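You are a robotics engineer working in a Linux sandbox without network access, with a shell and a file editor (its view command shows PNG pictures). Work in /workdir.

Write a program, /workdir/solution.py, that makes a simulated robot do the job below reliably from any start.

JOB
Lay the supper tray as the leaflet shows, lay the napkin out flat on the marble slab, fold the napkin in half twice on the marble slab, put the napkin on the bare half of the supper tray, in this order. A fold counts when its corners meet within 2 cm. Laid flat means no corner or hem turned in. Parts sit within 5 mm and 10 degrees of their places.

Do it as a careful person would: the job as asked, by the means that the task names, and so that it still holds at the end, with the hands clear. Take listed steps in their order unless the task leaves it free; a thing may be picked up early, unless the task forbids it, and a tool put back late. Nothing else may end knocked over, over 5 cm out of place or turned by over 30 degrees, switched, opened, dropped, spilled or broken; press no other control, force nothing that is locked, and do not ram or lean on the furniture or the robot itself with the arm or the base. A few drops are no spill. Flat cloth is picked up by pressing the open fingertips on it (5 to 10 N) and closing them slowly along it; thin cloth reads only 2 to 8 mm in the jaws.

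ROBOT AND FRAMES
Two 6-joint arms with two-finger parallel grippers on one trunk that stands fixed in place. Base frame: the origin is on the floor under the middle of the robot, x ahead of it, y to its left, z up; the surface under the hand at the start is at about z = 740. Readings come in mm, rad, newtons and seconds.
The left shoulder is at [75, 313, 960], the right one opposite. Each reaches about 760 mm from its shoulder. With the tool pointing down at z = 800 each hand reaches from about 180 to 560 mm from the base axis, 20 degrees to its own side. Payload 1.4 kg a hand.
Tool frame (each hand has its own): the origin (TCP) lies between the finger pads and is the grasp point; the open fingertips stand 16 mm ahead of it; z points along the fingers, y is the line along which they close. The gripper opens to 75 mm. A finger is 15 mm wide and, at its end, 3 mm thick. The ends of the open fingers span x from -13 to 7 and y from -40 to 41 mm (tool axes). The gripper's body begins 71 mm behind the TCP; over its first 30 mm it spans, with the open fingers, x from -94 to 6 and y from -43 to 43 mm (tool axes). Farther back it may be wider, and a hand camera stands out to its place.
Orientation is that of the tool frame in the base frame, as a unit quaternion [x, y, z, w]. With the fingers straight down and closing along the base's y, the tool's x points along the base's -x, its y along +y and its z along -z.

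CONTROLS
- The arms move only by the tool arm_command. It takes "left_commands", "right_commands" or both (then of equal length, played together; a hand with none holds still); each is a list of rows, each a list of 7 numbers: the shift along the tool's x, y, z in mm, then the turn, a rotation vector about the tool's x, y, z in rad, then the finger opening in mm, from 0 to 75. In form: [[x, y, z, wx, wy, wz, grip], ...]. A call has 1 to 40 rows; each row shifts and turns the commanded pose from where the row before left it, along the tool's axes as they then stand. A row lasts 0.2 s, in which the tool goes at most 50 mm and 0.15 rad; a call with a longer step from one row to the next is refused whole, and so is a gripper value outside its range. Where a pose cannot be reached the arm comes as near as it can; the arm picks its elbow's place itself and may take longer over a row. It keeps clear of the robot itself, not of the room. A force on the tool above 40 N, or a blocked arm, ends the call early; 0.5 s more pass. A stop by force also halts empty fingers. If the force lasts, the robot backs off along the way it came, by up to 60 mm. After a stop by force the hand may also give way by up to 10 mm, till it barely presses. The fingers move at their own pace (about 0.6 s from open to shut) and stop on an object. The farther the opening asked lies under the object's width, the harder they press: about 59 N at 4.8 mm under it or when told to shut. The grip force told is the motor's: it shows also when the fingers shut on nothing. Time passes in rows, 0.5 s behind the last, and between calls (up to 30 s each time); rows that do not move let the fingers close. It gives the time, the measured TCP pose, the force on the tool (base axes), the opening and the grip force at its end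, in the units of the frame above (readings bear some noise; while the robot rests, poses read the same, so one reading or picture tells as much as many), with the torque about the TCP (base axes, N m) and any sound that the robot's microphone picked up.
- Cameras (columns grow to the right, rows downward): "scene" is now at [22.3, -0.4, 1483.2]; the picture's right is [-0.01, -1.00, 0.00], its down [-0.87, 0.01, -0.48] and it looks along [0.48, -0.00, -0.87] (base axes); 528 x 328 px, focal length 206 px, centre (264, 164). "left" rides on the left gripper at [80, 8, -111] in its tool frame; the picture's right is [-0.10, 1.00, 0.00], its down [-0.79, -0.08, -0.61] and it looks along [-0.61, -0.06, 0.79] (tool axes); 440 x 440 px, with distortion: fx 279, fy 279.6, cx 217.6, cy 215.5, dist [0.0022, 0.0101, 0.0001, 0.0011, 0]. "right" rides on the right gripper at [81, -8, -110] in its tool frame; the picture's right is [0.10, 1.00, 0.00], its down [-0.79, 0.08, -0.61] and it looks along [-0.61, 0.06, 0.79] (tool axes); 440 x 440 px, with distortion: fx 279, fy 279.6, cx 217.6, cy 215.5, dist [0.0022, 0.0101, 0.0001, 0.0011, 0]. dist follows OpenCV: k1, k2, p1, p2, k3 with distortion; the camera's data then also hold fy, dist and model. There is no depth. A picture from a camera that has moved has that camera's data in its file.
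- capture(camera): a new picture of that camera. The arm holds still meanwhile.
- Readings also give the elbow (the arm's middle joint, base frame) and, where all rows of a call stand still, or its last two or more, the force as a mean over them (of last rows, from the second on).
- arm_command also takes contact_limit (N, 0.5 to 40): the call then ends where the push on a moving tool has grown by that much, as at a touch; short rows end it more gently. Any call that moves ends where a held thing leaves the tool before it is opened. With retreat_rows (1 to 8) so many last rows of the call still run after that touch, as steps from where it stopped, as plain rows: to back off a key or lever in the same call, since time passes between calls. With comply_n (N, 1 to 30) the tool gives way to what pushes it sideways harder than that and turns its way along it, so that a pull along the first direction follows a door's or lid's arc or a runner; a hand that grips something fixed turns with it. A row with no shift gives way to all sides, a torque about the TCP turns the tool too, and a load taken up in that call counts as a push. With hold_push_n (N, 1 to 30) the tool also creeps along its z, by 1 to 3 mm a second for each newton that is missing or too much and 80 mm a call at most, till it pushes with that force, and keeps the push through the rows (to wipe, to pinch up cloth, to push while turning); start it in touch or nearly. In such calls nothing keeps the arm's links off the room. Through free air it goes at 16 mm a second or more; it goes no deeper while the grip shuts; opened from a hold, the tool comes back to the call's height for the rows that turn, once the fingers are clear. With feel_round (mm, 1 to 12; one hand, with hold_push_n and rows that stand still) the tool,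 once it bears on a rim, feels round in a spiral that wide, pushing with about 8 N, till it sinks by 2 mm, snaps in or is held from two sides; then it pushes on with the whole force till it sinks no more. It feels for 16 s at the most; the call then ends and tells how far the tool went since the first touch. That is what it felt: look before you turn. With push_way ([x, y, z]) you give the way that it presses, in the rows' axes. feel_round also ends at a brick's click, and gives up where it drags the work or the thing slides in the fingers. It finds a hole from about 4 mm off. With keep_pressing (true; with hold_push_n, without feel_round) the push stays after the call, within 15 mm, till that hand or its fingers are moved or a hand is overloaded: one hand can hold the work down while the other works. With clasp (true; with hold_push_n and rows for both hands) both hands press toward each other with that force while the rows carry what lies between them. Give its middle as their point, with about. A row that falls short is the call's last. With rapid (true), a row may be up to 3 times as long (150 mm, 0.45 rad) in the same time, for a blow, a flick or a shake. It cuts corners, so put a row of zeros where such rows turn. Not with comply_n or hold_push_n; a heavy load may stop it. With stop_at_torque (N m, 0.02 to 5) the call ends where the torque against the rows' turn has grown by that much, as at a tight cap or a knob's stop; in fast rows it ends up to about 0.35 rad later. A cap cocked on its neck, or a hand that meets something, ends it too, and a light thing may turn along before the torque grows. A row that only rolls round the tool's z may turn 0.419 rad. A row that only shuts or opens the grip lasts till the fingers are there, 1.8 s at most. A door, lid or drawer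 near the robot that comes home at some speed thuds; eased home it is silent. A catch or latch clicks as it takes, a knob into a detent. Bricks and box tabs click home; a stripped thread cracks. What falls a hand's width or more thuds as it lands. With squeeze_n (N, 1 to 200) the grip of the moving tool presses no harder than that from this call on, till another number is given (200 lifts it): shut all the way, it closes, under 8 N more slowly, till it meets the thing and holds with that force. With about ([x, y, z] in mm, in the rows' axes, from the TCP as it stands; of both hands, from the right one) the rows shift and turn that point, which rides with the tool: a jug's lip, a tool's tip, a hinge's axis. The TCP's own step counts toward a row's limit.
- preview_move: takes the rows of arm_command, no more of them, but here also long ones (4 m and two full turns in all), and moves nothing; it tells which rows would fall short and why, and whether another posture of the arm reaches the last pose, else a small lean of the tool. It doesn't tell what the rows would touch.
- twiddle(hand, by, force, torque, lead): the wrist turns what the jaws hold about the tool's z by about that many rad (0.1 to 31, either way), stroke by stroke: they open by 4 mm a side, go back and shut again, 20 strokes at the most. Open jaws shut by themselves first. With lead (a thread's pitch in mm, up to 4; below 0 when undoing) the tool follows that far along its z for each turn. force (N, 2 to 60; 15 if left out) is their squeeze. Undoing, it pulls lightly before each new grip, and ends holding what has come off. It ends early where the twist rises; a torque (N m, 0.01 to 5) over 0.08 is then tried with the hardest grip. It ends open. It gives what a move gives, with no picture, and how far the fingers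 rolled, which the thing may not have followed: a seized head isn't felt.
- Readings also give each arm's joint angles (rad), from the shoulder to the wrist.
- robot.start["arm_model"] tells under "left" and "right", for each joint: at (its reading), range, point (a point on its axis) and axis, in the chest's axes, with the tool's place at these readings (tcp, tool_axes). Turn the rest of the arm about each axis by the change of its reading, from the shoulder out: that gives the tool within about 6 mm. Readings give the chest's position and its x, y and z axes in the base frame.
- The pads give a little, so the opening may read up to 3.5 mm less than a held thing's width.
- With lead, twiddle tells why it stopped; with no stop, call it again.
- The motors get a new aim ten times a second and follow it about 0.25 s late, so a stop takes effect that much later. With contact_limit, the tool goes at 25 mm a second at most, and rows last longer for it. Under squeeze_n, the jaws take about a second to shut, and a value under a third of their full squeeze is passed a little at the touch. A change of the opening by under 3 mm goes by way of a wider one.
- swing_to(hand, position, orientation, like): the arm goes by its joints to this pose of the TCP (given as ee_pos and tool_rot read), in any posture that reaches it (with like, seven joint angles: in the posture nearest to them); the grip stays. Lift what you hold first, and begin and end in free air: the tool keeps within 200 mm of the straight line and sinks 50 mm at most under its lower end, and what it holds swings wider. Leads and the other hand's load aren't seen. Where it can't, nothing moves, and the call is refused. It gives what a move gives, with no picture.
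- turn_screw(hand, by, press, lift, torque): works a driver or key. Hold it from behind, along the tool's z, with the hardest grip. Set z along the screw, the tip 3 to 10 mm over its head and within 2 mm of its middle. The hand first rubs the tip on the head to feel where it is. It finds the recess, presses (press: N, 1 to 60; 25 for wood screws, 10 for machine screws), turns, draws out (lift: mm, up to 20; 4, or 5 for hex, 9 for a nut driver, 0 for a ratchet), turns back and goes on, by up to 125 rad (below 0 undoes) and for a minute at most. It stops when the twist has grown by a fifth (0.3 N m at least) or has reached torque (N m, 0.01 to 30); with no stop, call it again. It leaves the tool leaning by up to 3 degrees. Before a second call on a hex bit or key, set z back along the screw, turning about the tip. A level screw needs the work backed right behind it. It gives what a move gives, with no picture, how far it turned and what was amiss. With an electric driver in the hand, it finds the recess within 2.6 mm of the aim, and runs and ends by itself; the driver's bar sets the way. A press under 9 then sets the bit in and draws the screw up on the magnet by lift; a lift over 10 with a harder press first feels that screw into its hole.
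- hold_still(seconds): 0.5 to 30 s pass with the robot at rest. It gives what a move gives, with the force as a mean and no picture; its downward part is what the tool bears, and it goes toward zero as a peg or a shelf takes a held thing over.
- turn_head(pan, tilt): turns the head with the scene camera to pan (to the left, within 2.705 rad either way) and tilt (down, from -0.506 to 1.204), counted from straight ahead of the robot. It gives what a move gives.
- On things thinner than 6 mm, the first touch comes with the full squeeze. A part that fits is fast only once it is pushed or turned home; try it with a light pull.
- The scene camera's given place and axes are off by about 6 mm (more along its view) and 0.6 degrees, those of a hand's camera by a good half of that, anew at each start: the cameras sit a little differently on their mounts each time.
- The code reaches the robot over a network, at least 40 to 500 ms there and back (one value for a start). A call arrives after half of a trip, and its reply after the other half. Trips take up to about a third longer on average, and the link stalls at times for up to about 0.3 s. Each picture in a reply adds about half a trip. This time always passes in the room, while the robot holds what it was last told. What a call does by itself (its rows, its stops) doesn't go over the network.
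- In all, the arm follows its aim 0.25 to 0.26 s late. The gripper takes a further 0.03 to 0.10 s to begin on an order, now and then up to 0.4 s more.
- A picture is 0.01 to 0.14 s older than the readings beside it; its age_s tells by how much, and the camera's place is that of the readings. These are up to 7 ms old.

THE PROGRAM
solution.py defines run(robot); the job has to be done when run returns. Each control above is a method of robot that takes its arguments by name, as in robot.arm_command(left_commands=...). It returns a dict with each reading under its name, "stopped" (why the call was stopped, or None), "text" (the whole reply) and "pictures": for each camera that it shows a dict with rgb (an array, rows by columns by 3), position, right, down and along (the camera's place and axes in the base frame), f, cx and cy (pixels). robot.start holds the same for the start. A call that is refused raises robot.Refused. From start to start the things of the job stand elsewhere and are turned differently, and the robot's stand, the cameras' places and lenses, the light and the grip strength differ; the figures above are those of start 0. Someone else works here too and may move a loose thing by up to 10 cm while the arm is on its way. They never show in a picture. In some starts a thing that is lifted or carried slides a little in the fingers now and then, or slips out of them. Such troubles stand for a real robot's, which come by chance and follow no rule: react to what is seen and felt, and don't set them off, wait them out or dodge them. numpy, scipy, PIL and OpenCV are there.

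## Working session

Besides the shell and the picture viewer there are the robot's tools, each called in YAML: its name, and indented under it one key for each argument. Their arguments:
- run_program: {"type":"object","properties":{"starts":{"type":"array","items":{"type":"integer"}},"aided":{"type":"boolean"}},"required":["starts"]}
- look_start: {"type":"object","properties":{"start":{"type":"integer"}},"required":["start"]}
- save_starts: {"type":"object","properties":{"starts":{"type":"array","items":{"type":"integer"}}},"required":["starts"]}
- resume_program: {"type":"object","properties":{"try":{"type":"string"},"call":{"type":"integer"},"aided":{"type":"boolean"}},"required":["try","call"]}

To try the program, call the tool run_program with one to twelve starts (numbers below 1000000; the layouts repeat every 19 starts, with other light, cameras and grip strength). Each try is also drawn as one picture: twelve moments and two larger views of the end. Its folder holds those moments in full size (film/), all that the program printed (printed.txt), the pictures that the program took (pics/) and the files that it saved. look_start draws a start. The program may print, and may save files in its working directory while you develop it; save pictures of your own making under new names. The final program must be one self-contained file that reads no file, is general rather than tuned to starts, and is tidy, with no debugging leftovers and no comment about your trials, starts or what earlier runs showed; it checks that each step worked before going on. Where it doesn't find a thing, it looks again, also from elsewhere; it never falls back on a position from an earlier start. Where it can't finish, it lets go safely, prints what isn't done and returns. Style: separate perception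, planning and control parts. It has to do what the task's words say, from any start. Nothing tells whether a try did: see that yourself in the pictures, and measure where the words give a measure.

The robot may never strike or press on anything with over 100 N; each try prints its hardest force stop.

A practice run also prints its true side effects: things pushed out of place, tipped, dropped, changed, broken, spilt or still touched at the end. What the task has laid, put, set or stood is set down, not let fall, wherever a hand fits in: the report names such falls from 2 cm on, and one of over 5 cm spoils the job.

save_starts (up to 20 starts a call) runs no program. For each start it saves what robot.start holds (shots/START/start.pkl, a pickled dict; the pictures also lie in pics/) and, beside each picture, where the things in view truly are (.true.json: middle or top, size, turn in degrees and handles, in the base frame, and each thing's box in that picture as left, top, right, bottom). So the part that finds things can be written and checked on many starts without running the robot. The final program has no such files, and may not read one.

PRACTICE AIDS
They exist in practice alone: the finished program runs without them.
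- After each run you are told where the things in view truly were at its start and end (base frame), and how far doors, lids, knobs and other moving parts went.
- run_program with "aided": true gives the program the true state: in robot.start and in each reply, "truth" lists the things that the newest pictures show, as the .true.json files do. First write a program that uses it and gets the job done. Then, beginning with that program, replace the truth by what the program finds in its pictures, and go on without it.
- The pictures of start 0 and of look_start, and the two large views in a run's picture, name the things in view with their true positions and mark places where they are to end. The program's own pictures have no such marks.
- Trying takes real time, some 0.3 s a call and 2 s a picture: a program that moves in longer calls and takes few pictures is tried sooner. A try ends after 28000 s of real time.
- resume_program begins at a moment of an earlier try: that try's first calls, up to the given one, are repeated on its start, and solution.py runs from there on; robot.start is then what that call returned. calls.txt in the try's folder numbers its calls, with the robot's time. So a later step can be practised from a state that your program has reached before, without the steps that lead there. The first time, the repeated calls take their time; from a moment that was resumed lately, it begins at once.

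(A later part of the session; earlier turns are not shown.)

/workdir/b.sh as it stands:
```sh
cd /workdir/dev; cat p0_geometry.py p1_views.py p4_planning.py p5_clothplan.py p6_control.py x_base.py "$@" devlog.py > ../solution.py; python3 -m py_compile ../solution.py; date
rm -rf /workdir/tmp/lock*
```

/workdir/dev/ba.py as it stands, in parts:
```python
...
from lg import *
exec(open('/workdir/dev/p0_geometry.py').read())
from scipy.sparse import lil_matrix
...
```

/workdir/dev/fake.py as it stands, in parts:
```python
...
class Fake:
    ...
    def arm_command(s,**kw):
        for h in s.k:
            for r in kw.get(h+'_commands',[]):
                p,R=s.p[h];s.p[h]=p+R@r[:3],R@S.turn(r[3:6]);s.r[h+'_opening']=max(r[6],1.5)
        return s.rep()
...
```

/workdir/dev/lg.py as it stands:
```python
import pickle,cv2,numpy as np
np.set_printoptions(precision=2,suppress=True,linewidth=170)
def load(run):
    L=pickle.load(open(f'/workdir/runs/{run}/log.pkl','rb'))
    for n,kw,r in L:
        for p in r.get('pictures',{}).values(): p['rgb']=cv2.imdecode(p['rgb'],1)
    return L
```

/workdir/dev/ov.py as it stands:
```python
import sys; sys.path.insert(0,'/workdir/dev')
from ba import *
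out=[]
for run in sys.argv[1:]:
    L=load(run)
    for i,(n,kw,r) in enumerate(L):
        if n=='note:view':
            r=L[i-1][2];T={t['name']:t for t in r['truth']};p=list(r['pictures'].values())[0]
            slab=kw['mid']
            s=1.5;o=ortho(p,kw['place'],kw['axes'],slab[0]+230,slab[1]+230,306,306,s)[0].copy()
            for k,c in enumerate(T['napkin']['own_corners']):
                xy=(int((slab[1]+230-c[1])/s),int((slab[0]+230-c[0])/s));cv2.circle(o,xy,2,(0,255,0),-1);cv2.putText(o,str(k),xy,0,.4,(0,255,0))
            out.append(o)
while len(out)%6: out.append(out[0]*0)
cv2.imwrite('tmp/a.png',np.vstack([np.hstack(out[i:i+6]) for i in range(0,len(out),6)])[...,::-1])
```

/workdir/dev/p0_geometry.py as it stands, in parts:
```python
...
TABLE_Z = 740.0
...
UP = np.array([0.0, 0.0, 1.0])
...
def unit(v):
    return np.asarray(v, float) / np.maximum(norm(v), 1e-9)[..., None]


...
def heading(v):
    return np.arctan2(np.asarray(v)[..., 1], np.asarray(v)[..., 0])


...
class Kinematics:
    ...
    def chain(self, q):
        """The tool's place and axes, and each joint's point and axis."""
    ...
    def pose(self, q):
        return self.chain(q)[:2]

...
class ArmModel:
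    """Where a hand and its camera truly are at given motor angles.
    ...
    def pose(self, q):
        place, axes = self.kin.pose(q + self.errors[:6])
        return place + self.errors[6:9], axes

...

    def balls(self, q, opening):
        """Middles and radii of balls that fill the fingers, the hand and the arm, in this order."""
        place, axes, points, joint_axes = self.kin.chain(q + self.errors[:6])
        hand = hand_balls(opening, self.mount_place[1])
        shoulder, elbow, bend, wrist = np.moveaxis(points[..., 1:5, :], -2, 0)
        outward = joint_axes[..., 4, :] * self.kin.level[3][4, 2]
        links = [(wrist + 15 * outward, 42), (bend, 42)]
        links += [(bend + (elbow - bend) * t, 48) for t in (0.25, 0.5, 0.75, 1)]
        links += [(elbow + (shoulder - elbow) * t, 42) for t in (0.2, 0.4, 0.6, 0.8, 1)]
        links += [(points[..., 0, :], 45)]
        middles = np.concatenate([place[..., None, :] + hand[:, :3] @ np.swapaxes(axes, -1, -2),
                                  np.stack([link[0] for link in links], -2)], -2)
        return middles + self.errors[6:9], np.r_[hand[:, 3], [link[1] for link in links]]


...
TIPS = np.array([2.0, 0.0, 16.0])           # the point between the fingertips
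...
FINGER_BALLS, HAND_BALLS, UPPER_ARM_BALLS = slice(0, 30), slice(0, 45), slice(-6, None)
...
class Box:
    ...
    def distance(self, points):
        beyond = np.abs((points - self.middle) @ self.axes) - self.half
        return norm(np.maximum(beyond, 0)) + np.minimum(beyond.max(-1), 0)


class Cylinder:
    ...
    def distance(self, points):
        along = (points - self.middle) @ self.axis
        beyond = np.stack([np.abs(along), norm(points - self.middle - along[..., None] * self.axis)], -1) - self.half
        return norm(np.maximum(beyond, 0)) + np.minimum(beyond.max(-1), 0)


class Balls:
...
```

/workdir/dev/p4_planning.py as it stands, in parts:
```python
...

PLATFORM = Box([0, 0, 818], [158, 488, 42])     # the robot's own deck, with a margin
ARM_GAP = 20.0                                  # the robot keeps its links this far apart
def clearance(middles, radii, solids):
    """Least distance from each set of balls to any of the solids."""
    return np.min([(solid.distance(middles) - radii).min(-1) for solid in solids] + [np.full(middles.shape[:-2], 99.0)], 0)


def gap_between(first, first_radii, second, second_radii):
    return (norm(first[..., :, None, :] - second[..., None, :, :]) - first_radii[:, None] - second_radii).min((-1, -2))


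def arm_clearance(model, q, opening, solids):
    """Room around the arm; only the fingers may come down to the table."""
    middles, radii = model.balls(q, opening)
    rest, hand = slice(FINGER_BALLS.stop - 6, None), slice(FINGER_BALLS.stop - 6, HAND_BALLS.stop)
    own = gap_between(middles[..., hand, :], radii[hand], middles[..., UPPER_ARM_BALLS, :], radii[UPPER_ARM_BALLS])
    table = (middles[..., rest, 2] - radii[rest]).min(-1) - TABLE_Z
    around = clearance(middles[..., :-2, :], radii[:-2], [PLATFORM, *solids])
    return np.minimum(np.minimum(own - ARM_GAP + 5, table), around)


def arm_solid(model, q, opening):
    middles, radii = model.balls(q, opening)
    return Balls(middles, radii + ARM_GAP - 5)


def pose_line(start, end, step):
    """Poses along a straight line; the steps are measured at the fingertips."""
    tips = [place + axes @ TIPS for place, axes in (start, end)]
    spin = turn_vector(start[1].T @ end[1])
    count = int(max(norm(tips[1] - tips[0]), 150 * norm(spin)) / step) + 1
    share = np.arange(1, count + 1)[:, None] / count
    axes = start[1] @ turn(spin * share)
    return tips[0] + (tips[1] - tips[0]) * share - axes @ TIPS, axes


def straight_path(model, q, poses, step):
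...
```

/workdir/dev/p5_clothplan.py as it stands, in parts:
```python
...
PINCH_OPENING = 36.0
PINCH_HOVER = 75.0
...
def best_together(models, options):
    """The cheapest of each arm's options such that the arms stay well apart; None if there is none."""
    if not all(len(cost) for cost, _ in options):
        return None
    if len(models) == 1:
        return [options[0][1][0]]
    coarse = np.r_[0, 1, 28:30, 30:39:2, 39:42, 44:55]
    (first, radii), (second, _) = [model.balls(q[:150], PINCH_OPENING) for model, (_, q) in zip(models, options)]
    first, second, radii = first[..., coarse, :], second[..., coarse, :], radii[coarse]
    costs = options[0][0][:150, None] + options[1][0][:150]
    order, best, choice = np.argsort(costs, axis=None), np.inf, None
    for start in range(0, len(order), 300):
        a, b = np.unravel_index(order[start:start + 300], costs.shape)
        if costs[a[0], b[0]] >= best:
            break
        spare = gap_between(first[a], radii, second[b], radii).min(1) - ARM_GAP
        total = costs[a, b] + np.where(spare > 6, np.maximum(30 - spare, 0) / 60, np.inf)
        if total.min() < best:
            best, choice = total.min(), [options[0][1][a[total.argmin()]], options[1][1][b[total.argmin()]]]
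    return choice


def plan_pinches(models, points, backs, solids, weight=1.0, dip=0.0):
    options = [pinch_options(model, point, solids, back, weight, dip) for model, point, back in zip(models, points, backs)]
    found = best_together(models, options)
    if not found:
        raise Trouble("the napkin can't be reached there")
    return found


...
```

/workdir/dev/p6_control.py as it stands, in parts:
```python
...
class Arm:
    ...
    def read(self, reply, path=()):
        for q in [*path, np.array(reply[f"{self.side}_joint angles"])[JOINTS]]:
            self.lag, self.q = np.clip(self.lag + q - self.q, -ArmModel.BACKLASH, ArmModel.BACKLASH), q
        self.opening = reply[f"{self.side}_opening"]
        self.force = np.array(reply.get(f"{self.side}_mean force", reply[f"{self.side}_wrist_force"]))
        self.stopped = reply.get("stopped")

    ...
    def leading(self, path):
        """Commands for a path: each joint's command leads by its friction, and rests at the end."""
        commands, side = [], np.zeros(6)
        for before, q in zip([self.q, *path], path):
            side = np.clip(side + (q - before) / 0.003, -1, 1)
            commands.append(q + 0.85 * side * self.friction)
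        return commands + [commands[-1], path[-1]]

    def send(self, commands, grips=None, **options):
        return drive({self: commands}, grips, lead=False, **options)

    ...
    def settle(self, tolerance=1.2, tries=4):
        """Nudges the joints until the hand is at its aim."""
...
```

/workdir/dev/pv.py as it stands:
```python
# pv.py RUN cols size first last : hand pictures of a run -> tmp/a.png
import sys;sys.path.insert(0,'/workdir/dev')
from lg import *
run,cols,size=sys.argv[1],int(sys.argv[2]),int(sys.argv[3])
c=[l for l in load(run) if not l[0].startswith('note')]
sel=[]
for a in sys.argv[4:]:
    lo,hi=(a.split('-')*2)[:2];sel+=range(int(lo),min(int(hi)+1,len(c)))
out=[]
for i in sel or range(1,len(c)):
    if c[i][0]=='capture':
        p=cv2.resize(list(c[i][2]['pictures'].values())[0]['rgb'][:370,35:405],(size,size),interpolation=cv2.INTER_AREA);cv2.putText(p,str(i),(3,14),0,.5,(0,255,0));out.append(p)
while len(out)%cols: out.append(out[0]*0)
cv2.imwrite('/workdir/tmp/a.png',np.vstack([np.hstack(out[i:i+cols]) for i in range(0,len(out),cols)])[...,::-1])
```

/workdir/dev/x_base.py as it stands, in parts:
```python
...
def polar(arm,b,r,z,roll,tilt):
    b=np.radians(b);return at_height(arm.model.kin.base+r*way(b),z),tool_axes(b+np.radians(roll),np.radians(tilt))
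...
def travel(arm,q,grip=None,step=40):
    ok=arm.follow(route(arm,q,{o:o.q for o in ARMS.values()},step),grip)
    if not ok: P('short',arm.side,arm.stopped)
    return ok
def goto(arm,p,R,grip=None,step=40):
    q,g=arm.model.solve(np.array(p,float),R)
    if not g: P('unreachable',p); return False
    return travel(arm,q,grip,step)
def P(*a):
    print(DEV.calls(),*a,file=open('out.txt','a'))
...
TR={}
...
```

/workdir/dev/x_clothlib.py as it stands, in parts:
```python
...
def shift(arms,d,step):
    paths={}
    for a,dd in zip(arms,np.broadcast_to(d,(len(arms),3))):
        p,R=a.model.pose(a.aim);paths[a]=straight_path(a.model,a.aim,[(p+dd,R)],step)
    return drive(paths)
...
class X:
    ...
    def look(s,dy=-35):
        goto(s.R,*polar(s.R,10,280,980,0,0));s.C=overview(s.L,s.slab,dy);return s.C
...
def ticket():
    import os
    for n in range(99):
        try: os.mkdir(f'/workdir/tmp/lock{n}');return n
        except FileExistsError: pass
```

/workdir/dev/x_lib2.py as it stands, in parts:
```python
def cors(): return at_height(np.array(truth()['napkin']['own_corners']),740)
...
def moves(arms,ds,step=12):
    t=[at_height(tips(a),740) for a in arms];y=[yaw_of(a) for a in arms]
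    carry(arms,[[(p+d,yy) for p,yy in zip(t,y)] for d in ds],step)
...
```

View /workdir/tmp/a.png

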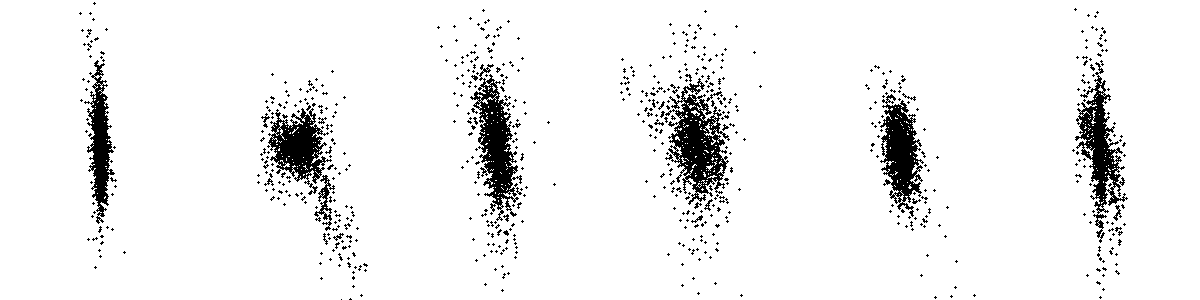

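```bash
cd /workdir; cat > tmp/t.py <<'E'
import sys,pickle,glob;sys.path.insert(0,'/workdir')
import numpy as np,solution as S
np.set_printoptions(precision=0,suppress=True,linewidth=170)
ok=[]
for run in sorted(glob.glob('runs/017*')+glob.glob('runs/012*')+glob.glob('runs/011*')):
    L=pickle.load(open(run+'/log.pkl','rb'));M={s:S.ArmModel(L[0][2],s) for s in('left','right')}
    L=[l for l in L if not l[0].startswith('note')]
    for i,(n,kw,r) in enumerate(L):
        if n!='arm_command': continue
        for s in M:
            if s+'_commands' not in kw: continue
            q=np.array(r[s+'_joint angles'])[S.JOINTS];m,rad=M[s].balls(q,r[s+'_opening'])
            d=S.PLATFORM.distance(m[:-2])-rad[:-2];h=slice(24,45);own=S.gap_between(m[h],rad[h],m[-6:],rad[-6:])
            if "robot's body" in r.get('text','') and s+' hand out' in r['text']: print(run[5:],i,s,'plat',d.min().round(),d.argmin(),m[d.argmin()],'own',own.round(),np.degrees(q))
            else: ok.append((d.min().round(),d.argmin(),own.round()))
print(sorted(ok)[:8]);print(sorted(o[2] for o in ok)[:10])
E
python3 tmp/t.py; ls runs/017_start17/ runs/017_start17/film
```

```text
012_start36 74 right plat 7.0 44 [185. -38. 869.] own 211.0 [ 60.  36. 105.  21.  90.  14.]
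012_start7 94 right plat 18.0 29 [187. 193. 875.] own 244.0 [ 66.  63.  52.  56.  63. -79.]
017_start13 80 right plat 9.0 38 [182.  45. 844.] own 229.0 [  70.   39.  101.   32.  100. -109.]
017_start13 82 right plat 9.0 38 [182.  45. 845.] own 229.0 [  70.   39.  101.   32.  100. -109.]
017_start13 88 right plat 9.0 38 [182.  45. 844.] own 229.0 [  70.   39.  102.   32.  100. -109.]
017_start13 100 right plat 8.0 38 [181.  44. 854.] own 228.0 [  70.   37.  102.   34.  100. -109.]
017_start13 109 right plat 11.0 38 [180.  43. 873.] own 225.0 [  70.   35.  101.   37.  100. -109.]
017_start17 85 right plat 8.0 38 [181.   9. 831.] own 222.0 [  67.   36.  111.   28.   97. -107.]
017_start17 97 right plat 7.0 38 [180.   7. 836.] own 221.0 [  67.   35.  111.   28.   97. -107.]
017_start17 102 right plat 7.0 38 [180.   7. 865.] own 218.0 [  67.   31.  110.   34.   97. -107.]
017_start17 106 right plat 7.0 38 [180.   7. 865.] own 218.0 [  67.   31.  110.   34.   97. -107.]
017_start27 80 right plat 10.0 29 [180. -28. 870.] own 200.0 [  63.   21.  120.   32.   95. -107.]
017_start27 82 right plat 12.0 29 [181. -27. 870.] own 200.0 [  63.   21.  120.   32.   95. -107.]
017_start27 87 right plat 11.0 29 [181. -27. 869.] own 200.0 [  63.   21.  121.   31.   95. -107.]
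017_start27 99 right plat 14.0 29 [180. -29. 877.] own 199.0 [  63.   19.  120.   34.   95. -107.]
017_start29 83 right plat 7.0 36 [180. 115. 857.] own 229.0 [  72.   37.  102.   32.  108. -111.]
017_start29 84 right plat 8.0 36 [181. 116. 857.] own 229.0 [  72.   37.  102.   31.  108. -111.]
017_start29 89 right plat 8.0 36 [181. 116. 857.] own 229.0 [  72.   37.  102.   31.  108. -111.]
017_start29 98 right plat 9.0 36 [179. 114. 872.] own 227.0 [  72.   35.  102.   34.  108. -111.]
[(np.float64(3.0), np.int64(44), np.float64(202.0)), (np.float64(4.0), np.int64(44), np.float64(203.0)), (np.float64(5.0), np.int64(38), np.float64(219.0)), (np.float64(6.0), np.int64(38), np.float64(218.0)), (np.float64(6.0), np.int64(38), np.float64(218.0)), (np.float64(6.0), np.int64(44), np.float64(197.0)), (np.float64(7.0), np.int64(38), np.float64(218.0)), (np.float64(7.0), np.int64(38), np.float64(218.0))]
[np.float64(50.0), np.float64(60.0), np.float64(62.0), np.float64(63.0), np.float64(64.0), np.float64(64.0), np.float64(65.0), np.float64(65.0), np.float64(65.0), np.float64(65.0)]
runs/017_start17/:
calls.txt
film
film.png
log.pkl
out.txt
pics
printed.txt
solution.py

runs/017_start17/film:
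00_0s.png
01_17s.png
02_28s.png
03_49s.png
04_65s.png
05_83s.png
06_96s.png
07_117s.png
08_140s.png
09_172s.png
10_198s.png
11_225s.png
```

```bash
cd /workdir; python3 - <<'E'
import re
p='dev/p0_geometry.py';s=open(p).read()
s=s.replace('''    def balls(self, q, opening):
        """Middles and radii of balls that fill the fingers, the hand and the arm, in this order."""
        place, axes, points, joint_axes = self.kin.chain(q + self.errors[:6])''','''    def balls(self, q, opening, true=True):
        """Middles and radii of balls that fill the fingers, the hand and the arm: truly, or as the robot reads them."""
        place, axes, points, joint_axes = self.kin.chain(q + true * self.errors[:6])''')
s=s.replace("return middles + self.errors[6:9], np.r_","return middles + true * self.errors[6:9], np.r_")
open(p,'w').write(s)
p='dev/p4_planning.py';s=open(p).read()
a=s.index('def arm_clearance');b=s.index('def pose_line')
s=s[:a]+'''def arm_clearance(model, q, opening, solids):
    """Room around the arm; only the fingers may come down to the table. Balls stand for the other arm."""
    rest, hand = slice(FINGER_BALLS.stop - 6, None), slice(FINGER_BALLS.stop - 6, HAND_BALLS.stop)
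    middles, radii = model.balls(q, opening, true=False)
    own = gap_between(middles[..., hand, :], radii[hand], middles[..., UPPER_ARM_BALLS, :], radii[UPPER_ARM_BALLS])
    body = clearance(middles[..., :-2, :], radii[:-2], [PLATFORM] + [s for s in solids if isinstance(s, Balls)])
    middles, radii = model.balls(q, opening)
    table = (middles[..., rest, 2] - radii[rest]).min(-1) - TABLE_Z
    around = clearance(middles[..., :-2, :], radii[:-2], [s for s in solids if not isinstance(s, Balls)])
    return np.min([own - ARM_GAP + 5, body, table, around], 0)


def arm_solid(model, q, opening):
    middles, radii = model.balls(q, opening, true=False)
    return Balls(middles, radii + ARM_GAP - 5)


'''+s[b:]
s=s.replace("Box([0, 0, 818], [158, 488, 42])","Box([0, 0, 822], [170, 498, 52])")
open(p,'w').write(s)
p='dev/p5_clothplan.py';s=open(p).read()
s=s.replace("model.balls(q[:150], PINCH_OPENING)","model.balls(q[:150], PINCH_OPENING, False)")
open(p,'w').write(s)
E
cat > dev/x_pin.py <<'E'

STIFF=np.array([80,80,80,12,10,10.])
def load_offset(a,q,F):
    p,R,pts,ax=a.model.kin.chain(q+a.model.errors[:6])
    return np.cross(ax,(p+R@TIPS-pts)/1000)@F/STIFF
def one(a,p,w,outer,inner,F,mode,rows,dip):
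    op=inner-outer;c=p+w*(inner+outer)/2
    q=plan_pinches([a.model],[c],[heading(w)+np.pi/2],SOL,3,dip/op)[0]
    travel(a,q[0],op);shift([a],-UP*(PINCH_HOVER-9),25);a.settle(1.5,2);C0=cors()
    def st():
        pp,RR=a.pose();return np.r_[RR[2,1]*np.sign(RR[:,1]@w)*op,(pp+RR@TIPS-c)@w,(pp+RR@TIPS)[2]-740,a.force[2]]
    hover=a.aim;s0=st();grips=np.linspace(op,0,rows+1)[1:]
    if mode=='j':
        pp,RR=a.model.pose(a.aim);path=straight_path(a.model,a.aim,[(pp-UP*9,RR)],4)
        d=load_offset(a,path[-1],-UP*F);d+=a.friction*np.clip(d/a.friction*2,-1,1)*[0,1,1,1,1,0]*.85
        cmd=path[-1]+d;a.send(a.leading(path)[:-2]+[(cmd+a.leading(path)[-2])/2,cmd]);s1=st()
        a.send([cmd]*(rows+1),grips);s2=st();a.aim=path[-1];shift([a],UP*9,8)
    else:
        shift([a],-UP*7,4);R=a.commanded[1]
        r=a.robot.arm_command(**{a.side+'_commands':[[0]*6+[float(op)]]*10},hold_push_n=F,push_way=list(R.T@-UP));a.read(r);s1=st()
        r=a.robot.arm_command(**{a.side+'_commands':[[0]*6+[float(g)] for g in [*grips,0]]},hold_push_n=F,push_way=list(R.T@-UP));a.read(r);s2=st()
        if 'txt' not in TR: TR['txt']=1;P(r['text'][:700])
        r=a.robot.arm_command(**{a.side+'_commands':[[*(R.T@UP*12),0,0,0,0]]*4});a.read(r);a.commanded=None
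    o=a.opening;C=cors()
    P('T',a.side[0],mode,outer,inner,F,rows,dip,'tilt',int(np.degrees(np.arcsin(-a.pose()[1][2,0]))),'o',o,'mv',((C-C0)@w).round(),s0[0].round(1),s1,s2)
    if mode=='j': shift([a],UP*20,10)
    a.look()
    if o>.5:
        moves([a],[-w*(inner-outer)/2+UP*25,-w*(inner-outer)/2+UP*6])
    a.send([a.aim]*2,[15,30]);moves([a],[UP*25-10*w,UP*80],25)
def run(robot):
    n=ticket();rng=np.random.default_rng(n+SEED);x=X(robot,'017_start17')
    goto(x.R,*polar(x.R,10,280,980,0,0))
    for a,hems in ((x.L,[(3,0,.5),(3,2,.3),(0,1,.3),(3,0,.2),(3,0,.8)]),(x.R,[(2,1,.3),(2,3,.25),(2,1,.6)])):
        for i,j,t in hems:
            C=cors();e=unit(C[j]-C[i]);w=np.cross(UP,e);w*=np.sign((C.mean(0)-C[i])@w)
            try: one(a,C[i]+t*(C[j]-C[i]),w,rng.choice([-10,-10,5]),rng.choice([20,28,36,44,52]),int(rng.choice([6,10])),rng.choice(['j','j','h']),10,rng.choice([0,0,1.]))
            except Trouble as ex: P('trouble',ex)
        x.look();goto(x.L,*polar(x.L,30,280,980,0,0))
SEED=0
E
sh b.sh x_clothlib.py x_lib2.py x_pin.py; FLAT="[[136,154,0],[148,-135,0],[-147,-148,0],[-146,136,0]]" python3 dev/fake.py 17; cat tmp/out.txt | cut -c1-150 | tail -12
```

```text
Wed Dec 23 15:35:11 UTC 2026
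real time 2 cpu 3

chest position: [0.1, -0.0, 960.2]
chest axes: [[1.0, 0.0004, 0.0], [-0.0004, 1.0, 0.0], 
102 T r h 5 36 6 10 1.0 tilt 0 o 1.5 mv [0. 0. 0. 0.] 0.9 [ 0.9 -1.5  2.8  0.6] [ 0.9 -1.5  2.8  0.6]
105 carried True [31.0] [-1.3  1.5  0.9]
107 carried True [30.0] [ 0.9 -0.9 -0.8]
113 T r h 5 20 6 10 0.0 tilt 0 o 1.5 mv [0. 0. 0. 0.] -0.0 [-0.   1.3  2.8  0.6] [-0.   1.3  2.8  0.6]
116 carried True [15.0] [ 1.3 -0.5  0.8]
118 carried True [30.0] [-1.7  0.8 -0.9]
125 T r j -10 20 6 10 0.0 tilt 13 o 1.5 mv [0. 0. 0. 0.] 0.0 [ -2.1 -17.7 -34.8   0.6] [ -2.1 -17.7 -34.8   0.6]
128 carried True [1.5] [-0.8  1.2  0.8]
130 carried True [30.0] [ 1.2 -2.  -0.5]
133 nap [ 136.  154.   12.  148. -135.   12. -147. -148.   12. -146.  136.   12.] {'corners': [[255.0, 209.0, 741.0], [307.0, 74.0, 741.0], [469.0, 15
```

resume_program:
  try: "017_start17"
  call: 77
  aided: true

```text
start 17: the program ran to its end; ended at 367 s after 105 calls; force stops 0; side effects: none; picture: runs/018_start17/film.png
truly, at the start (base frame, mm): pudding cup middle [427.0, 599.0, 767.0], turned -156.0 degrees; cream bottle middle [531.0, 471.0, 790.0], turned 18.0 degrees; cinnamon shaker middle [311.0, 361.0, 769.0], turned -157.0 degrees; pudding spoon middle [311.0, 491.0, 765.0], turned -91.0 degrees; napkin middle [382.0, 163.0, 758.0], its own corners [[403.0, 241.0, 741.0], [413.0, 116.0, 741.0], [347.0, 61.0, 741.0], [270.0, 209.0, 741.0]], 32% lying open; marble slab top [415.0, 180.0, 740.0], turned -90.0 degrees; bare half of the supper tray top [336.0, -150.0, 748.0], turned -90.0 degrees; supper tray middle [400.0, -150.0, 752.0], turned -90.0 degrees; serving board middle [406.0, 486.0, 750.0], turned -91.0 degrees; supper tray leaflet middle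 [751.0, 83.0, 873.0], turned -85.0 degrees
truly, at the end (base frame, mm): pudding cup middle [427.0, 599.0, 767.0], turned -156.0 degrees; cream bottle middle [531.0, 471.0, 790.0], turned 18.0 degrees; cinnamon shaker middle [311.0, 361.0, 769.0], turned -156.0 degrees; pudding spoon middle [311.0, 491.0, 765.0], turned -91.0 degrees; napkin middle [439.0, 256.0, 743.0], its own corners [[562.0, 405.0, 742.0], [603.0, 146.0, 741.0], [317.0, 89.0, 744.0], [287.0, 344.0, 741.0]], 89% lying open; marble slab top [415.0, 180.0, 740.0], turned -90.0 degrees; bare half of the supper tray top [336.0, -150.0, 748.0], turned -90.0 degrees; serving board middle [406.0, 486.0, 750.0], turned -91.0 degrees; supper tray middle [400.0, -150.0, 752.0], turned -90.0 degrees; coaster middle [325.0, -545.0, 743.0], turned -90.0 degrees; daisy pitcher middle [475.0, -548.0, 800.0], turned -90.0 degrees
real time 336 cpu 2
```

```bash
cd /workdir; grep -v carried runs/018_start17/out.txt | cut -c1-330; rm tmp/a.png; python3 dev/pv.py 018_start17 5 260
```

```text
10 T l j 5 44 10 10 0.0 tilt 0 o 1.5 mv [-18. -14. -12. -11.] 0.1 [ 0.1  0.3 -0.7 11.2] [-0.2 -1.4 -0.8 13.9]
21 T l j -10 20 6 10 1.0 tilt -21 o 1.5 mv [ -6. -12. -18. -18.] 0.9 [ 0.7 -3.   1.6 12.4] [ 0.9 -1.3  1.3 11.4]
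34 T l j -10 52 10 10 1.0 tilt 0 o 2.3 mv [-5. -7. -6. -9.] 0.6 [ 1.3  1.9 -1.  12.3] [ 1.7  3.6 -0.9 13.1]
46 T l j 5 44 10 10 1.0 tilt 0 o 0.0 mv [-2.  0.  0.  1.] 0.9 [ 0.9 -1.1 -0.6 13. ] [ 0.3 -4.  -1.5 13.1]
57 T l j -10 52 10 10 0.0 tilt 0 o 8.4 mv [ 10. -12.  -2.   1.] 0.2 [ 0.2  1.   0.3 12.3] [-0.2 -0.3 -0.3 12.7]
65 nap [ 147.  226.    2.  183.  -32.    1. -102.  -85.    3. -128.  164.    1.] {'corners': [[284.0, 344.0, 754.0], [313.0, 95.0, 743.0], [598.0, 148.0, 741.0], [562.0, 406.0, 742.0]], 'top_z': 764.0, 'lies_open': 0.88}
73 time_s: 297.1
left_ee_pos: [306.3, 433.8, 979.9]
left_tool_rot: [-0.27, 0.962, -0.025, -0.02]
left_wrist_force: [1.2, 1.0, -0.1]
left_mean force: [0.34, 0.52, -0.17]
left_wrist_torque: [-0.04, -0.01, 0.02]
left_opening: 0.0
left_grasp_force: 39.6
left_joint angles: [-0.524, 0.246, 0.0, 1.56, 1.388, 1.534, 0.023]
left_elbow: [132.8, 342.1, 1216.1]
right_ee_pos: [397.1, 147.2, 762.6]
right_tool_rot: [-0.063, 0.973, 0.066, 0.213]
right_wrist_force: [-2.7, -5.1, 7.1]
right_mean force: [-2.61, -3.58, 6.84]
right_wrist_torque: [-0.05, 0.08, 0.02]
right_opening: 0.0
right_grasp_force: 44.6
right_joint angles: [0.942, 1.119, 0.0, 0.997, 0.641, 1.81, 0.764]
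right_elbow: [212.1, -92.0, 1075.1]
right j
74 T r h 5 36 6 10 1.0 tilt 22 o 0.0 mv [ 0.  0. -1.  0.] 1.5 [1.5 5.2 4.  3. ] [ 2.4 13.4  2.9  6.8]
86 T r h 5 20 6 10 0.0 tilt 13 o 0.0 mv [0. 0. 1. 0.] -0.0 [0.1 2.1 3.  3.1] [ 0.5 10.   3.5  7.8]
97 T r j -10 20 6 10 0.0 tilt 35 o 0.0 mv [-1. -3.  0.  0.] 0.2 [ 0.1  1.8  3.2 10.3] [0.4 4.2 3.8 9.2]
104 nap [ 147.  225.    2.  188.  -34.    1.  -98.  -91.    4. -128.  164.    1.] {'corners': [[284.0, 344.0, 754.0], [317.0, 89.0, 744.0], [603.0, 146.0, 741.0], [562.0, 405.0, 742.0]], 'top_z': 762.0, 'lies_open': 0.89}
```

View /workdir/tmp/a.png

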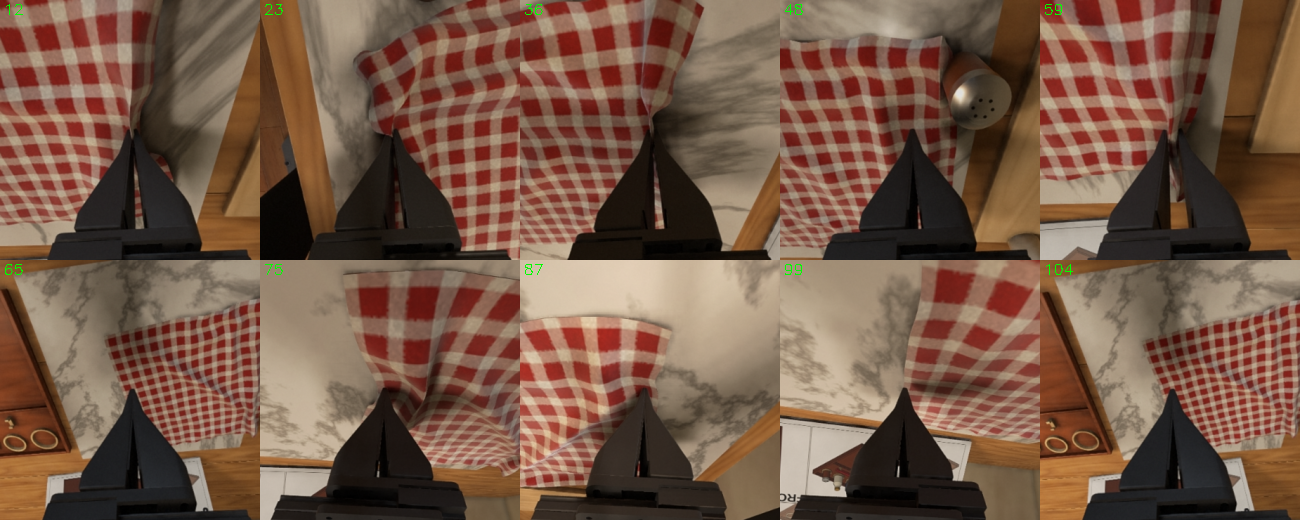

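```bash
cd /workdir; sed -i "s/if 'txt' not in TR: TR\['txt'\]=1;P(r\['text'\]\[:700\])/if 'txt' not in TR: TR['txt']=1;P('TXT',r['text'][700:].replace('\\\\n',' | '))/; s/^SEED=0/SEED=1/" dev/x_pin.py; sh b.sh x_clothlib.py x_lib2.py x_pin.py
```

```text
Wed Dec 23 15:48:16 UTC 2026
```

resume_program:
  try: "017_start17"
  call: 77
  aided: true

```text
start 17: the program ran to its end; ended at 381 s after 109 calls; force stops 0; side effects: none; picture: runs/019_start17/film.png
truly, at the start (base frame, mm): pudding cup middle [427.0, 599.0, 767.0], turned -156.0 degrees; cream bottle middle [531.0, 471.0, 790.0], turned 18.0 degrees; cinnamon shaker middle [311.0, 361.0, 769.0], turned -157.0 degrees; pudding spoon middle [311.0, 491.0, 765.0], turned -91.0 degrees; napkin middle [382.0, 163.0, 758.0], its own corners [[403.0, 241.0, 741.0], [413.0, 116.0, 741.0], [347.0, 61.0, 741.0], [270.0, 209.0, 741.0]], 32% lying open; marble slab top [415.0, 180.0, 740.0], turned -90.0 degrees; bare half of the supper tray top [336.0, -150.0, 748.0], turned -90.0 degrees; supper tray middle [400.0, -150.0, 752.0], turned -90.0 degrees; serving board middle [406.0, 486.0, 750.0], turned -91.0 degrees; supper tray leaflet middle [751.0, 83.0, 873.0], turned -85.0 degrees
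truly, at the end (base frame, mm): pudding cup middle [427.0, 599.0, 767.0], turned -156.0 degrees; cream bottle middle [531.0, 471.0, 790.0], turned 18.0 degrees; cinnamon shaker middle [235.0, 366.0, 755.0], turned 23.0 degrees; pudding spoon middle [312.0, 499.0, 765.0], turned -89.0 degrees; napkin middle [358.0, 141.0, 743.0], its own corners [[490.0, 298.0, 745.0], [496.0, 8.0, 741.0], [239.0, -22.0, 744.0], [201.0, 264.0, 741.0]], 92% lying open; marble slab top [415.0, 180.0, 740.0], turned -90.0 degrees; bare half of the supper tray top [336.0, -150.0, 748.0], turned -90.0 degrees; serving board middle [406.0, 486.0, 750.0], turned -91.0 degrees; supper tray middle [400.0, -150.0, 752.0], turned -90.0 degrees; coaster middle [325.0, -545.0, 743.0], turned -90.0 degrees; daisy pitcher middle [475.0, -548.0, 800.0], turned -90.0 degrees
real time 348 cpu 2
```

resume_program:
  try: "017_start17"
  call: 77
  aided: true

```text
start 17: the program ran to its end; ended at 383 s after 108 calls; force stops 0; side effects: none; picture: runs/020_start17/film.png
truly, at the start (base frame, mm): pudding cup middle [427.0, 599.0, 767.0], turned -156.0 degrees; cream bottle middle [531.0, 471.0, 790.0], turned 18.0 degrees; cinnamon shaker middle [311.0, 361.0, 769.0], turned -157.0 degrees; pudding spoon middle [311.0, 491.0, 765.0], turned -91.0 degrees; napkin middle [382.0, 163.0, 758.0], its own corners [[403.0, 241.0, 741.0], [413.0, 116.0, 741.0], [347.0, 61.0, 741.0], [270.0, 209.0, 741.0]], 32% lying open; marble slab top [415.0, 180.0, 740.0], turned -90.0 degrees; bare half of the supper tray top [336.0, -150.0, 748.0], turned -90.0 degrees; supper tray middle [400.0, -150.0, 752.0], turned -90.0 degrees; serving board middle [406.0, 486.0, 750.0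], turned -91.0 degrees; supper tray leaflet middle [751.0, 83.0, 873.0], turned -85.0 degrees
truly, at the end (base frame, mm): pudding cup middle [427.0, 599.0, 767.0], turned -156.0 degrees; cream bottle middle [531.0, 471.0, 790.0], turned 18.0 degrees; cinnamon shaker middle [311.0, 361.0, 769.0], turned -156.0 degrees; pudding spoon middle [311.0, 491.0, 765.0], turned -91.0 degrees; napkin middle [371.0, 194.0, 742.0], its own corners [[503.0, 344.0, 743.0], [508.0, 53.0, 741.0], [233.0, 44.0, 742.0], [231.0, 328.0, 741.0]], 93% lying open; marble slab top [415.0, 180.0, 740.0], turned -90.0 degrees; bare half of the supper tray top [336.0, -150.0, 748.0], turned -90.0 degrees; serving board middle [406.0, 486.0, 750.0], turned -91.0 degrees; supper tray middle [400.0, -150.0, 752.0], turned -90.0 degrees; coaster middle [325.0, -545.0, 743.0], turned -90.0 degrees; daisy pitcher middle [475.0, -548.0, 800.0], turned -90.0 degrees
real time 343 cpu 3
```

resume_program:
  try: "017_start17"
  call: 77
  aided: true

```text
start 17: the program ran to its end; ended at 385 s after 108 calls; force stops 0; side effects: none; picture: runs/021_start17/film.png
truly, at the start (base frame, mm): pudding cup middle [427.0, 599.0, 767.0], turned -156.0 degrees; cream bottle middle [531.0, 471.0, 790.0], turned 18.0 degrees; cinnamon shaker middle [311.0, 361.0, 769.0], turned -157.0 degrees; pudding spoon middle [311.0, 491.0, 765.0], turned -91.0 degrees; napkin middle [382.0, 163.0, 758.0], its own corners [[403.0, 241.0, 741.0], [413.0, 116.0, 741.0], [347.0, 61.0, 741.0], [270.0, 209.0, 741.0]], 32% lying open; marble slab top [415.0, 180.0, 740.0], turned -90.0 degrees; bare half of the supper tray top [336.0, -150.0, 748.0], turned -90.0 degrees; supper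 tray middle [400.0, -150.0, 752.0], turned -90.0 degrees; serving board middle [406.0, 486.0, 750.0], turned -91.0 degrees; supper tray leaflet middle [751.0, 83.0, 873.0], turned -85.0 degrees
truly, at the end (base frame, mm): pudding cup middle [427.0, 599.0, 767.0], turned -156.0 degrees; cream bottle middle [531.0, 471.0, 790.0], turned 18.0 degrees; cinnamon shaker middle [311.0, 361.0, 769.0], turned -157.0 degrees; pudding spoon middle [311.0, 491.0, 765.0], turned -91.0 degrees; napkin middle [398.0, 176.0, 742.0], its own corners [[528.0, 334.0, 741.0], [548.0, 43.0, 741.0], [266.0, 20.0, 745.0], [247.0, 302.0, 741.0]], 93% lying open; marble slab top [415.0, 180.0, 740.0], turned -90.0 degrees; bare half of the supper tray top [336.0, -150.0, 748.0], turned -90.0 degrees; serving board middle [406.0, 486.0, 750.0], turned -91.0 degrees; supper tray middle [400.0, -150.0, 752.0], turned -90.0 degrees; coaster middle [325.0, -545.0, 743.0], turned -90.0 degrees; daisy pitcher middle [475.0, -548.0, 800.0], turned -90.0 degrees
real time 366 cpu 3
```

```bash
cd /workdir; grep -h TXT runs/019*/out.txt runs/02[01]*/out.txt | head -1 | cut -c150-; grep -h ' T ' runs/019*/out.txt runs/02[01]*/out.txt | cut -d' ' -f3- | sort -k3,3n -k4,4n
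```

```text
0.0, 1.0, 0.0001], [-0.0002, -0.0001, 1.0]]
l j -10 28 10 10 0.0 tilt 0 o 1.5 mv [ 24. -19.  -1.   3.] 0.1 [ 0.2 -0.7 -0.4 11.6] [ 1.2  4.4 -0.4 12.8]
l h -10 36 10 10 0.0 tilt -1 o 1.9 mv [-13.  -8.  -3.  -6.] 0.2 [ 0.2  0.  -0.8  6.2] [ 1.1  3.9 -1.3 12.3]
l j -10 36 10 10 0.0 tilt 0 o 2.3 mv [-8. -4. -4.  1.] 0.3 [ 0.5  3.4 -0.8 11.3] [ 1.6  9.5 -1.  13.5]
l j -10 36 6 10 0.0 tilt 0 o 2.3 mv [-15. -10. -16.   1.] 0.1 [ 0.1  1.2 -1.   9.3] [ 0.   0.9 -1.   9.8]
l j -10 36 6 10 1.0 tilt 0 o 1.5 mv [  6. -13.   1.  -3.] 0.9 [ 0.9  0.6 -0.6  8.3] [ 1.8  4.  -0.4  9.5]
r j -10 36 10 10 0.0 tilt 0 o 1.9 mv [ -3.  -3. -11.  -3.] 0.2 [-0.1  1.2  1.4 12.8] [ 0.8  5.1  1.3 12.8]
r j -10 36 10 10 0.0 tilt 0 o 1.9 mv [ -4.  -7. -16.   3.] 0.4 [ 0.1  1.2  0.6 12.9] [ 1.1  5.3 -1.5 12.7]
l j -10 44 10 10 0.0 tilt 0 o 8.4 mv [ -6.  -3. -11. -11.] 0.2 [ 0.1 -0.2 -1.1 12.2] [ 1.8  5.3 -1.5 14. ]
l j -10 44 10 10 0.0 tilt 0 o 8.7 mv [-11.   2. -10.  -2.] 0.1 [ 0.2  0.5 -1.  12.4] [ 2.6  8.9 -1.4 13.3]
r h -10 44 10 10 0.0 tilt 16 o 1.9 mv [ -4.  -6. -14.  -2.] -0.2 [0.6 4.2 0.7 4.2] [ 3.3 17.1  0.  11.6]
r h -10 44 10 10 0.0 tilt 7 o 8.4 mv [ -6.  -4. -15.  -7.] 0.0 [1.3 6.6 1.  4.6] [ 3.1 14.4  0.  10.5]
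r h -10 44 10 10 1.0 tilt 0 o 2.3 mv [ -5. -27.  -3.  -7.] 0.8 [ 0.8 -0.8  0.7  5.1] [ 2.4  5.6  0.1 11.7]
r j -10 44 10 10 1.0 tilt 13 o 2.7 mv [ -5. -14. -19.   4.] 1.9 [ 0.8 -0.8  0.3 13.1] [ 2.1  4.6 -0.1 12.1]
l j -10 52 10 10 0.0 tilt -14 o 1.5 mv [-11.  -6.  -8. -11.] -0.2 [-0.  -0.   0.3 12.5] [ 0.5  1.7  0.5 14.2]
r j -10 52 6 10 0.0 tilt 7 o 1.9 mv [-19. -21. -27. -11.] 0.4 [-0.1  0.2  0.8  8.7] [ 0.8  3.2 -0.1  8.7]
l j 5 20 6 10 0.0 tilt 0 o 0.0 mv [0. 0. 0. 0.] 0.1 [ 0.  -0.2 -0.7  9.8] [-0.1 -1.9 -0.7  9.6]
l j 5 28 6 10 0.0 tilt 0 o 0.0 mv [-1. -0. -1.  0.] 0.1 [ 0.1  0.4 -0.3 10. ] [-0.2 -1.6 -0.7 10.4]
r j 5 28 6 10 0.0 tilt 6 o 1.1 mv [ -8. -12. -18.  -3.] 0.0 [-0.1 -1.6  1.2  8.9] [-0.1 -1.2  1.2 10. ]
l h 5 36 6 10 0.0 tilt 0 o 0.0 mv [-13.  -7.  -7.  -1.] -0.1 [-0.5 -5.1  0.2  3.5] [-0.9 -7.8 -0.4  8. ]
l j 5 36 6 10 0.0 tilt -6 o 1.5 mv [ -3. -12. -14.   3.] -0.3 [-0.3 -3.3 -0.2  9.5] [-0.3 -3.7 -0.2 12.2]
l j 5 44 10 10 1.0 tilt 0 o 0.0 mv [ 0.  0.  0. -0.] 0.9 [ 1.1  1.  -0.1 11.9] [ 0.3 -4.8 -1.3 12.9]
l j 5 44 10 10 1.0 tilt 0 o 1.5 mv [  6. -14.   0.   4.] 0.9 [ 0.9 -2.1 -0.2 13.8] [ 0.3 -4.7 -0.7 13.8]
l j 5 52 10 10 0.0 tilt -6 o 1.9 mv [-15.  -9.  -9. -10.] -0.5 [-0.4 -2.1  0.3 13.9] [-0.6 -3.5 -0.4 16. ]
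r j 5 52 10 10 0.0 tilt 0 o 1.9 mv [-2. -0. -6. -3.] -0.2 [-0.5 -0.7  0.7 13.3] [-0.9 -2.7  0.5 13.9]
```

```bash
cd /workdir
rm tmp/a.png; python3 dev/ov.py 017_start17 017_start27 017_start8 017_start13 017_start10 017_start29 017_start32; grep -c nap runs/017*/out.txt
```

```text
runs/017_start10/out.txt:3
runs/017_start13/out.txt:3
runs/017_start17/out.txt:3
runs/017_start27/out.txt:3
runs/017_start29/out.txt:3
runs/017_start32/out.txt:3
runs/017_start7/out.txt:4
runs/017_start8/out.txt:3
```

View /workdir/tmp/a.png

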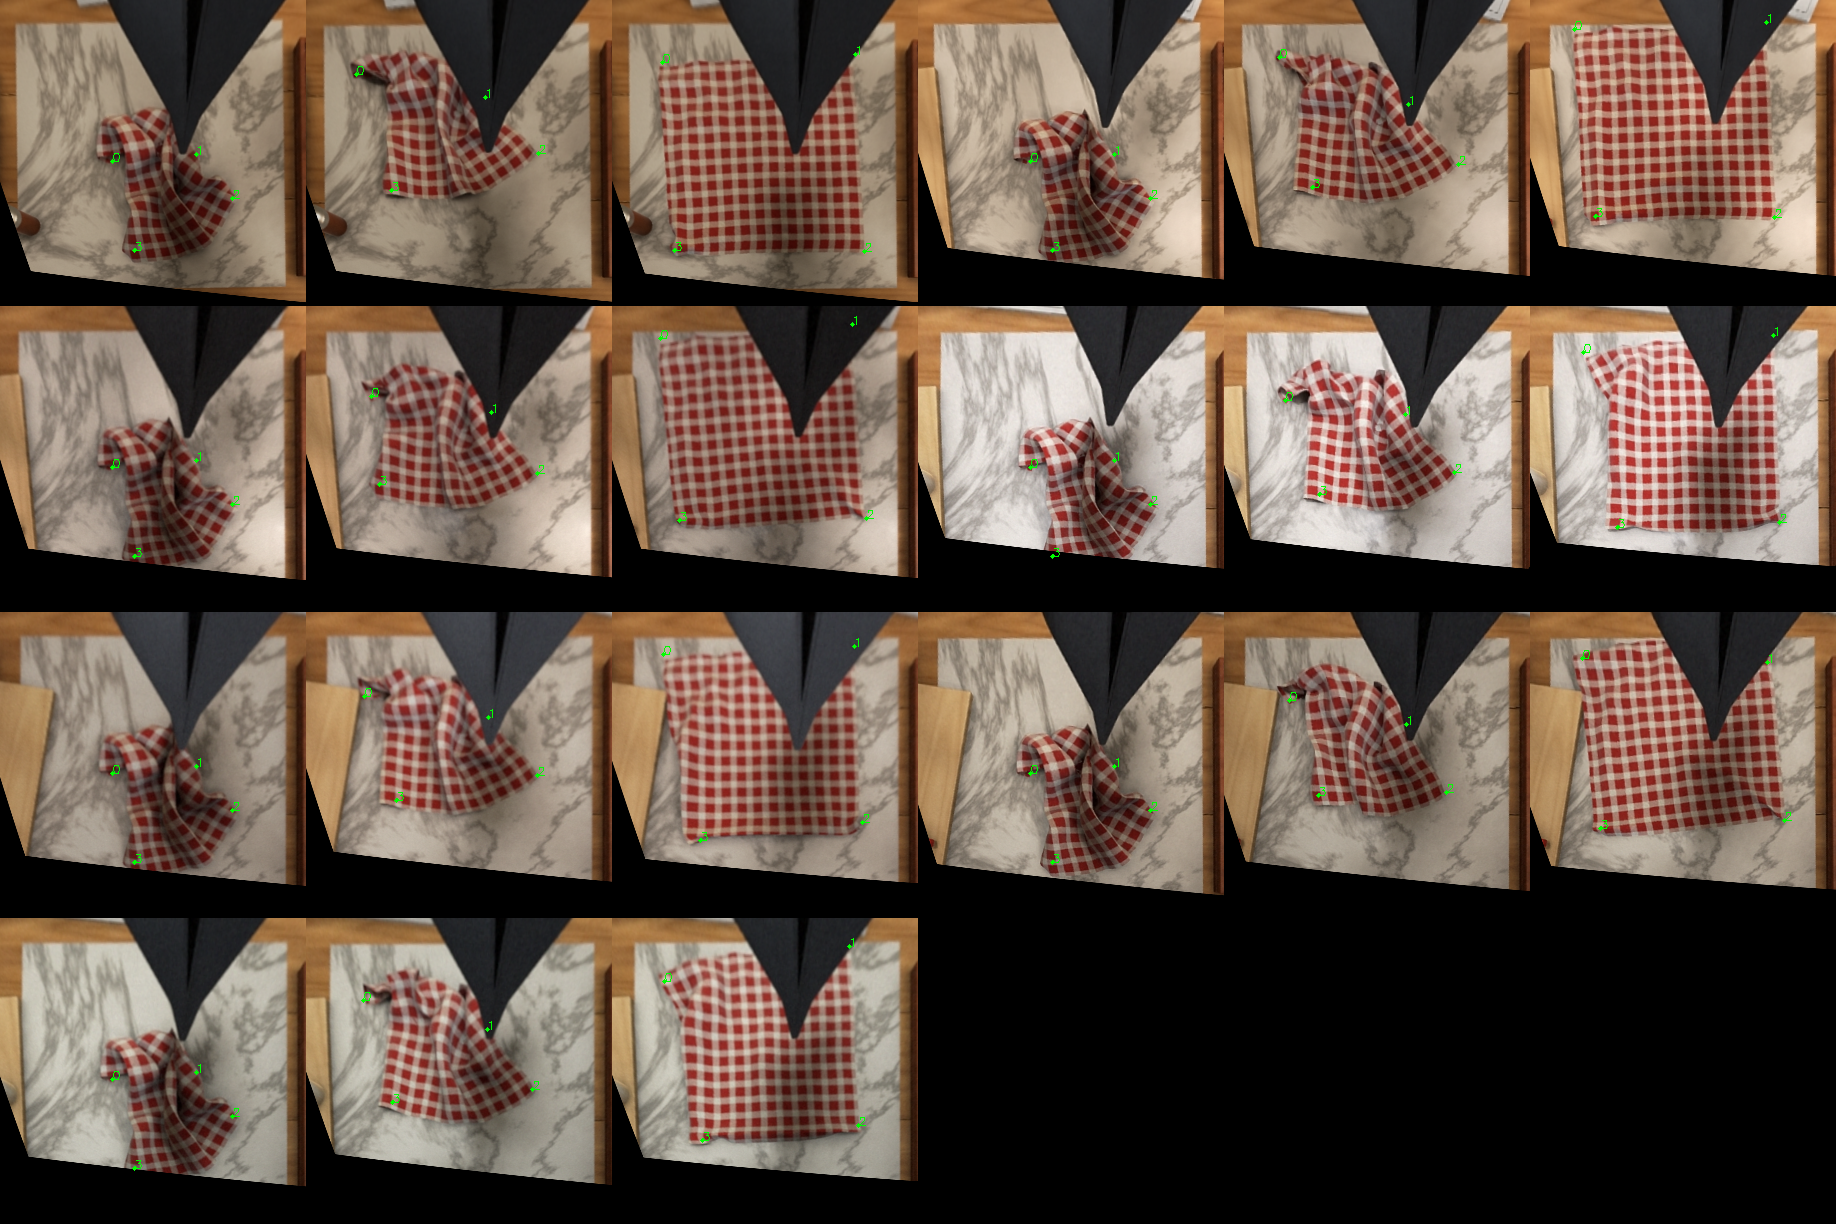

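```bash
cd /workdir; cat > tmp/t.py <<'E'
import sys;sys.path.insert(0,'/workdir/dev')
from lg import *
out=[]
for run,i in (('017_start17',77),('017_start13',54),('017_start32',77),('018_start17',48),('017_start10',8),('017_start8',55)):
    c=[l for l in load(run) if not l[0].startswith('note')]
    while c[i][0]!='capture': i+=1
    im=list(c[i][2]['pictures'].values())[0]['rgb'];f=np.log(cv2.GaussianBlur(im.astype('f4'),(0,0),.8)+6)
    r=f[...,0]+f[...,2]-2*f[...,1]
    col=cv2.applyColorMap(np.uint8(np.clip((r+.4)/1.2*255,0,255)),cv2.COLORMAP_JET)
    out.append(cv2.resize(np.vstack([im[...,::-1],col]),None,fx=.6,fy=.6,interpolation=cv2.INTER_AREA))
cv2.imwrite('tmp/a.png',np.hstack(out))
E
python3 tmp/t.py
```

```text
(no output)
```

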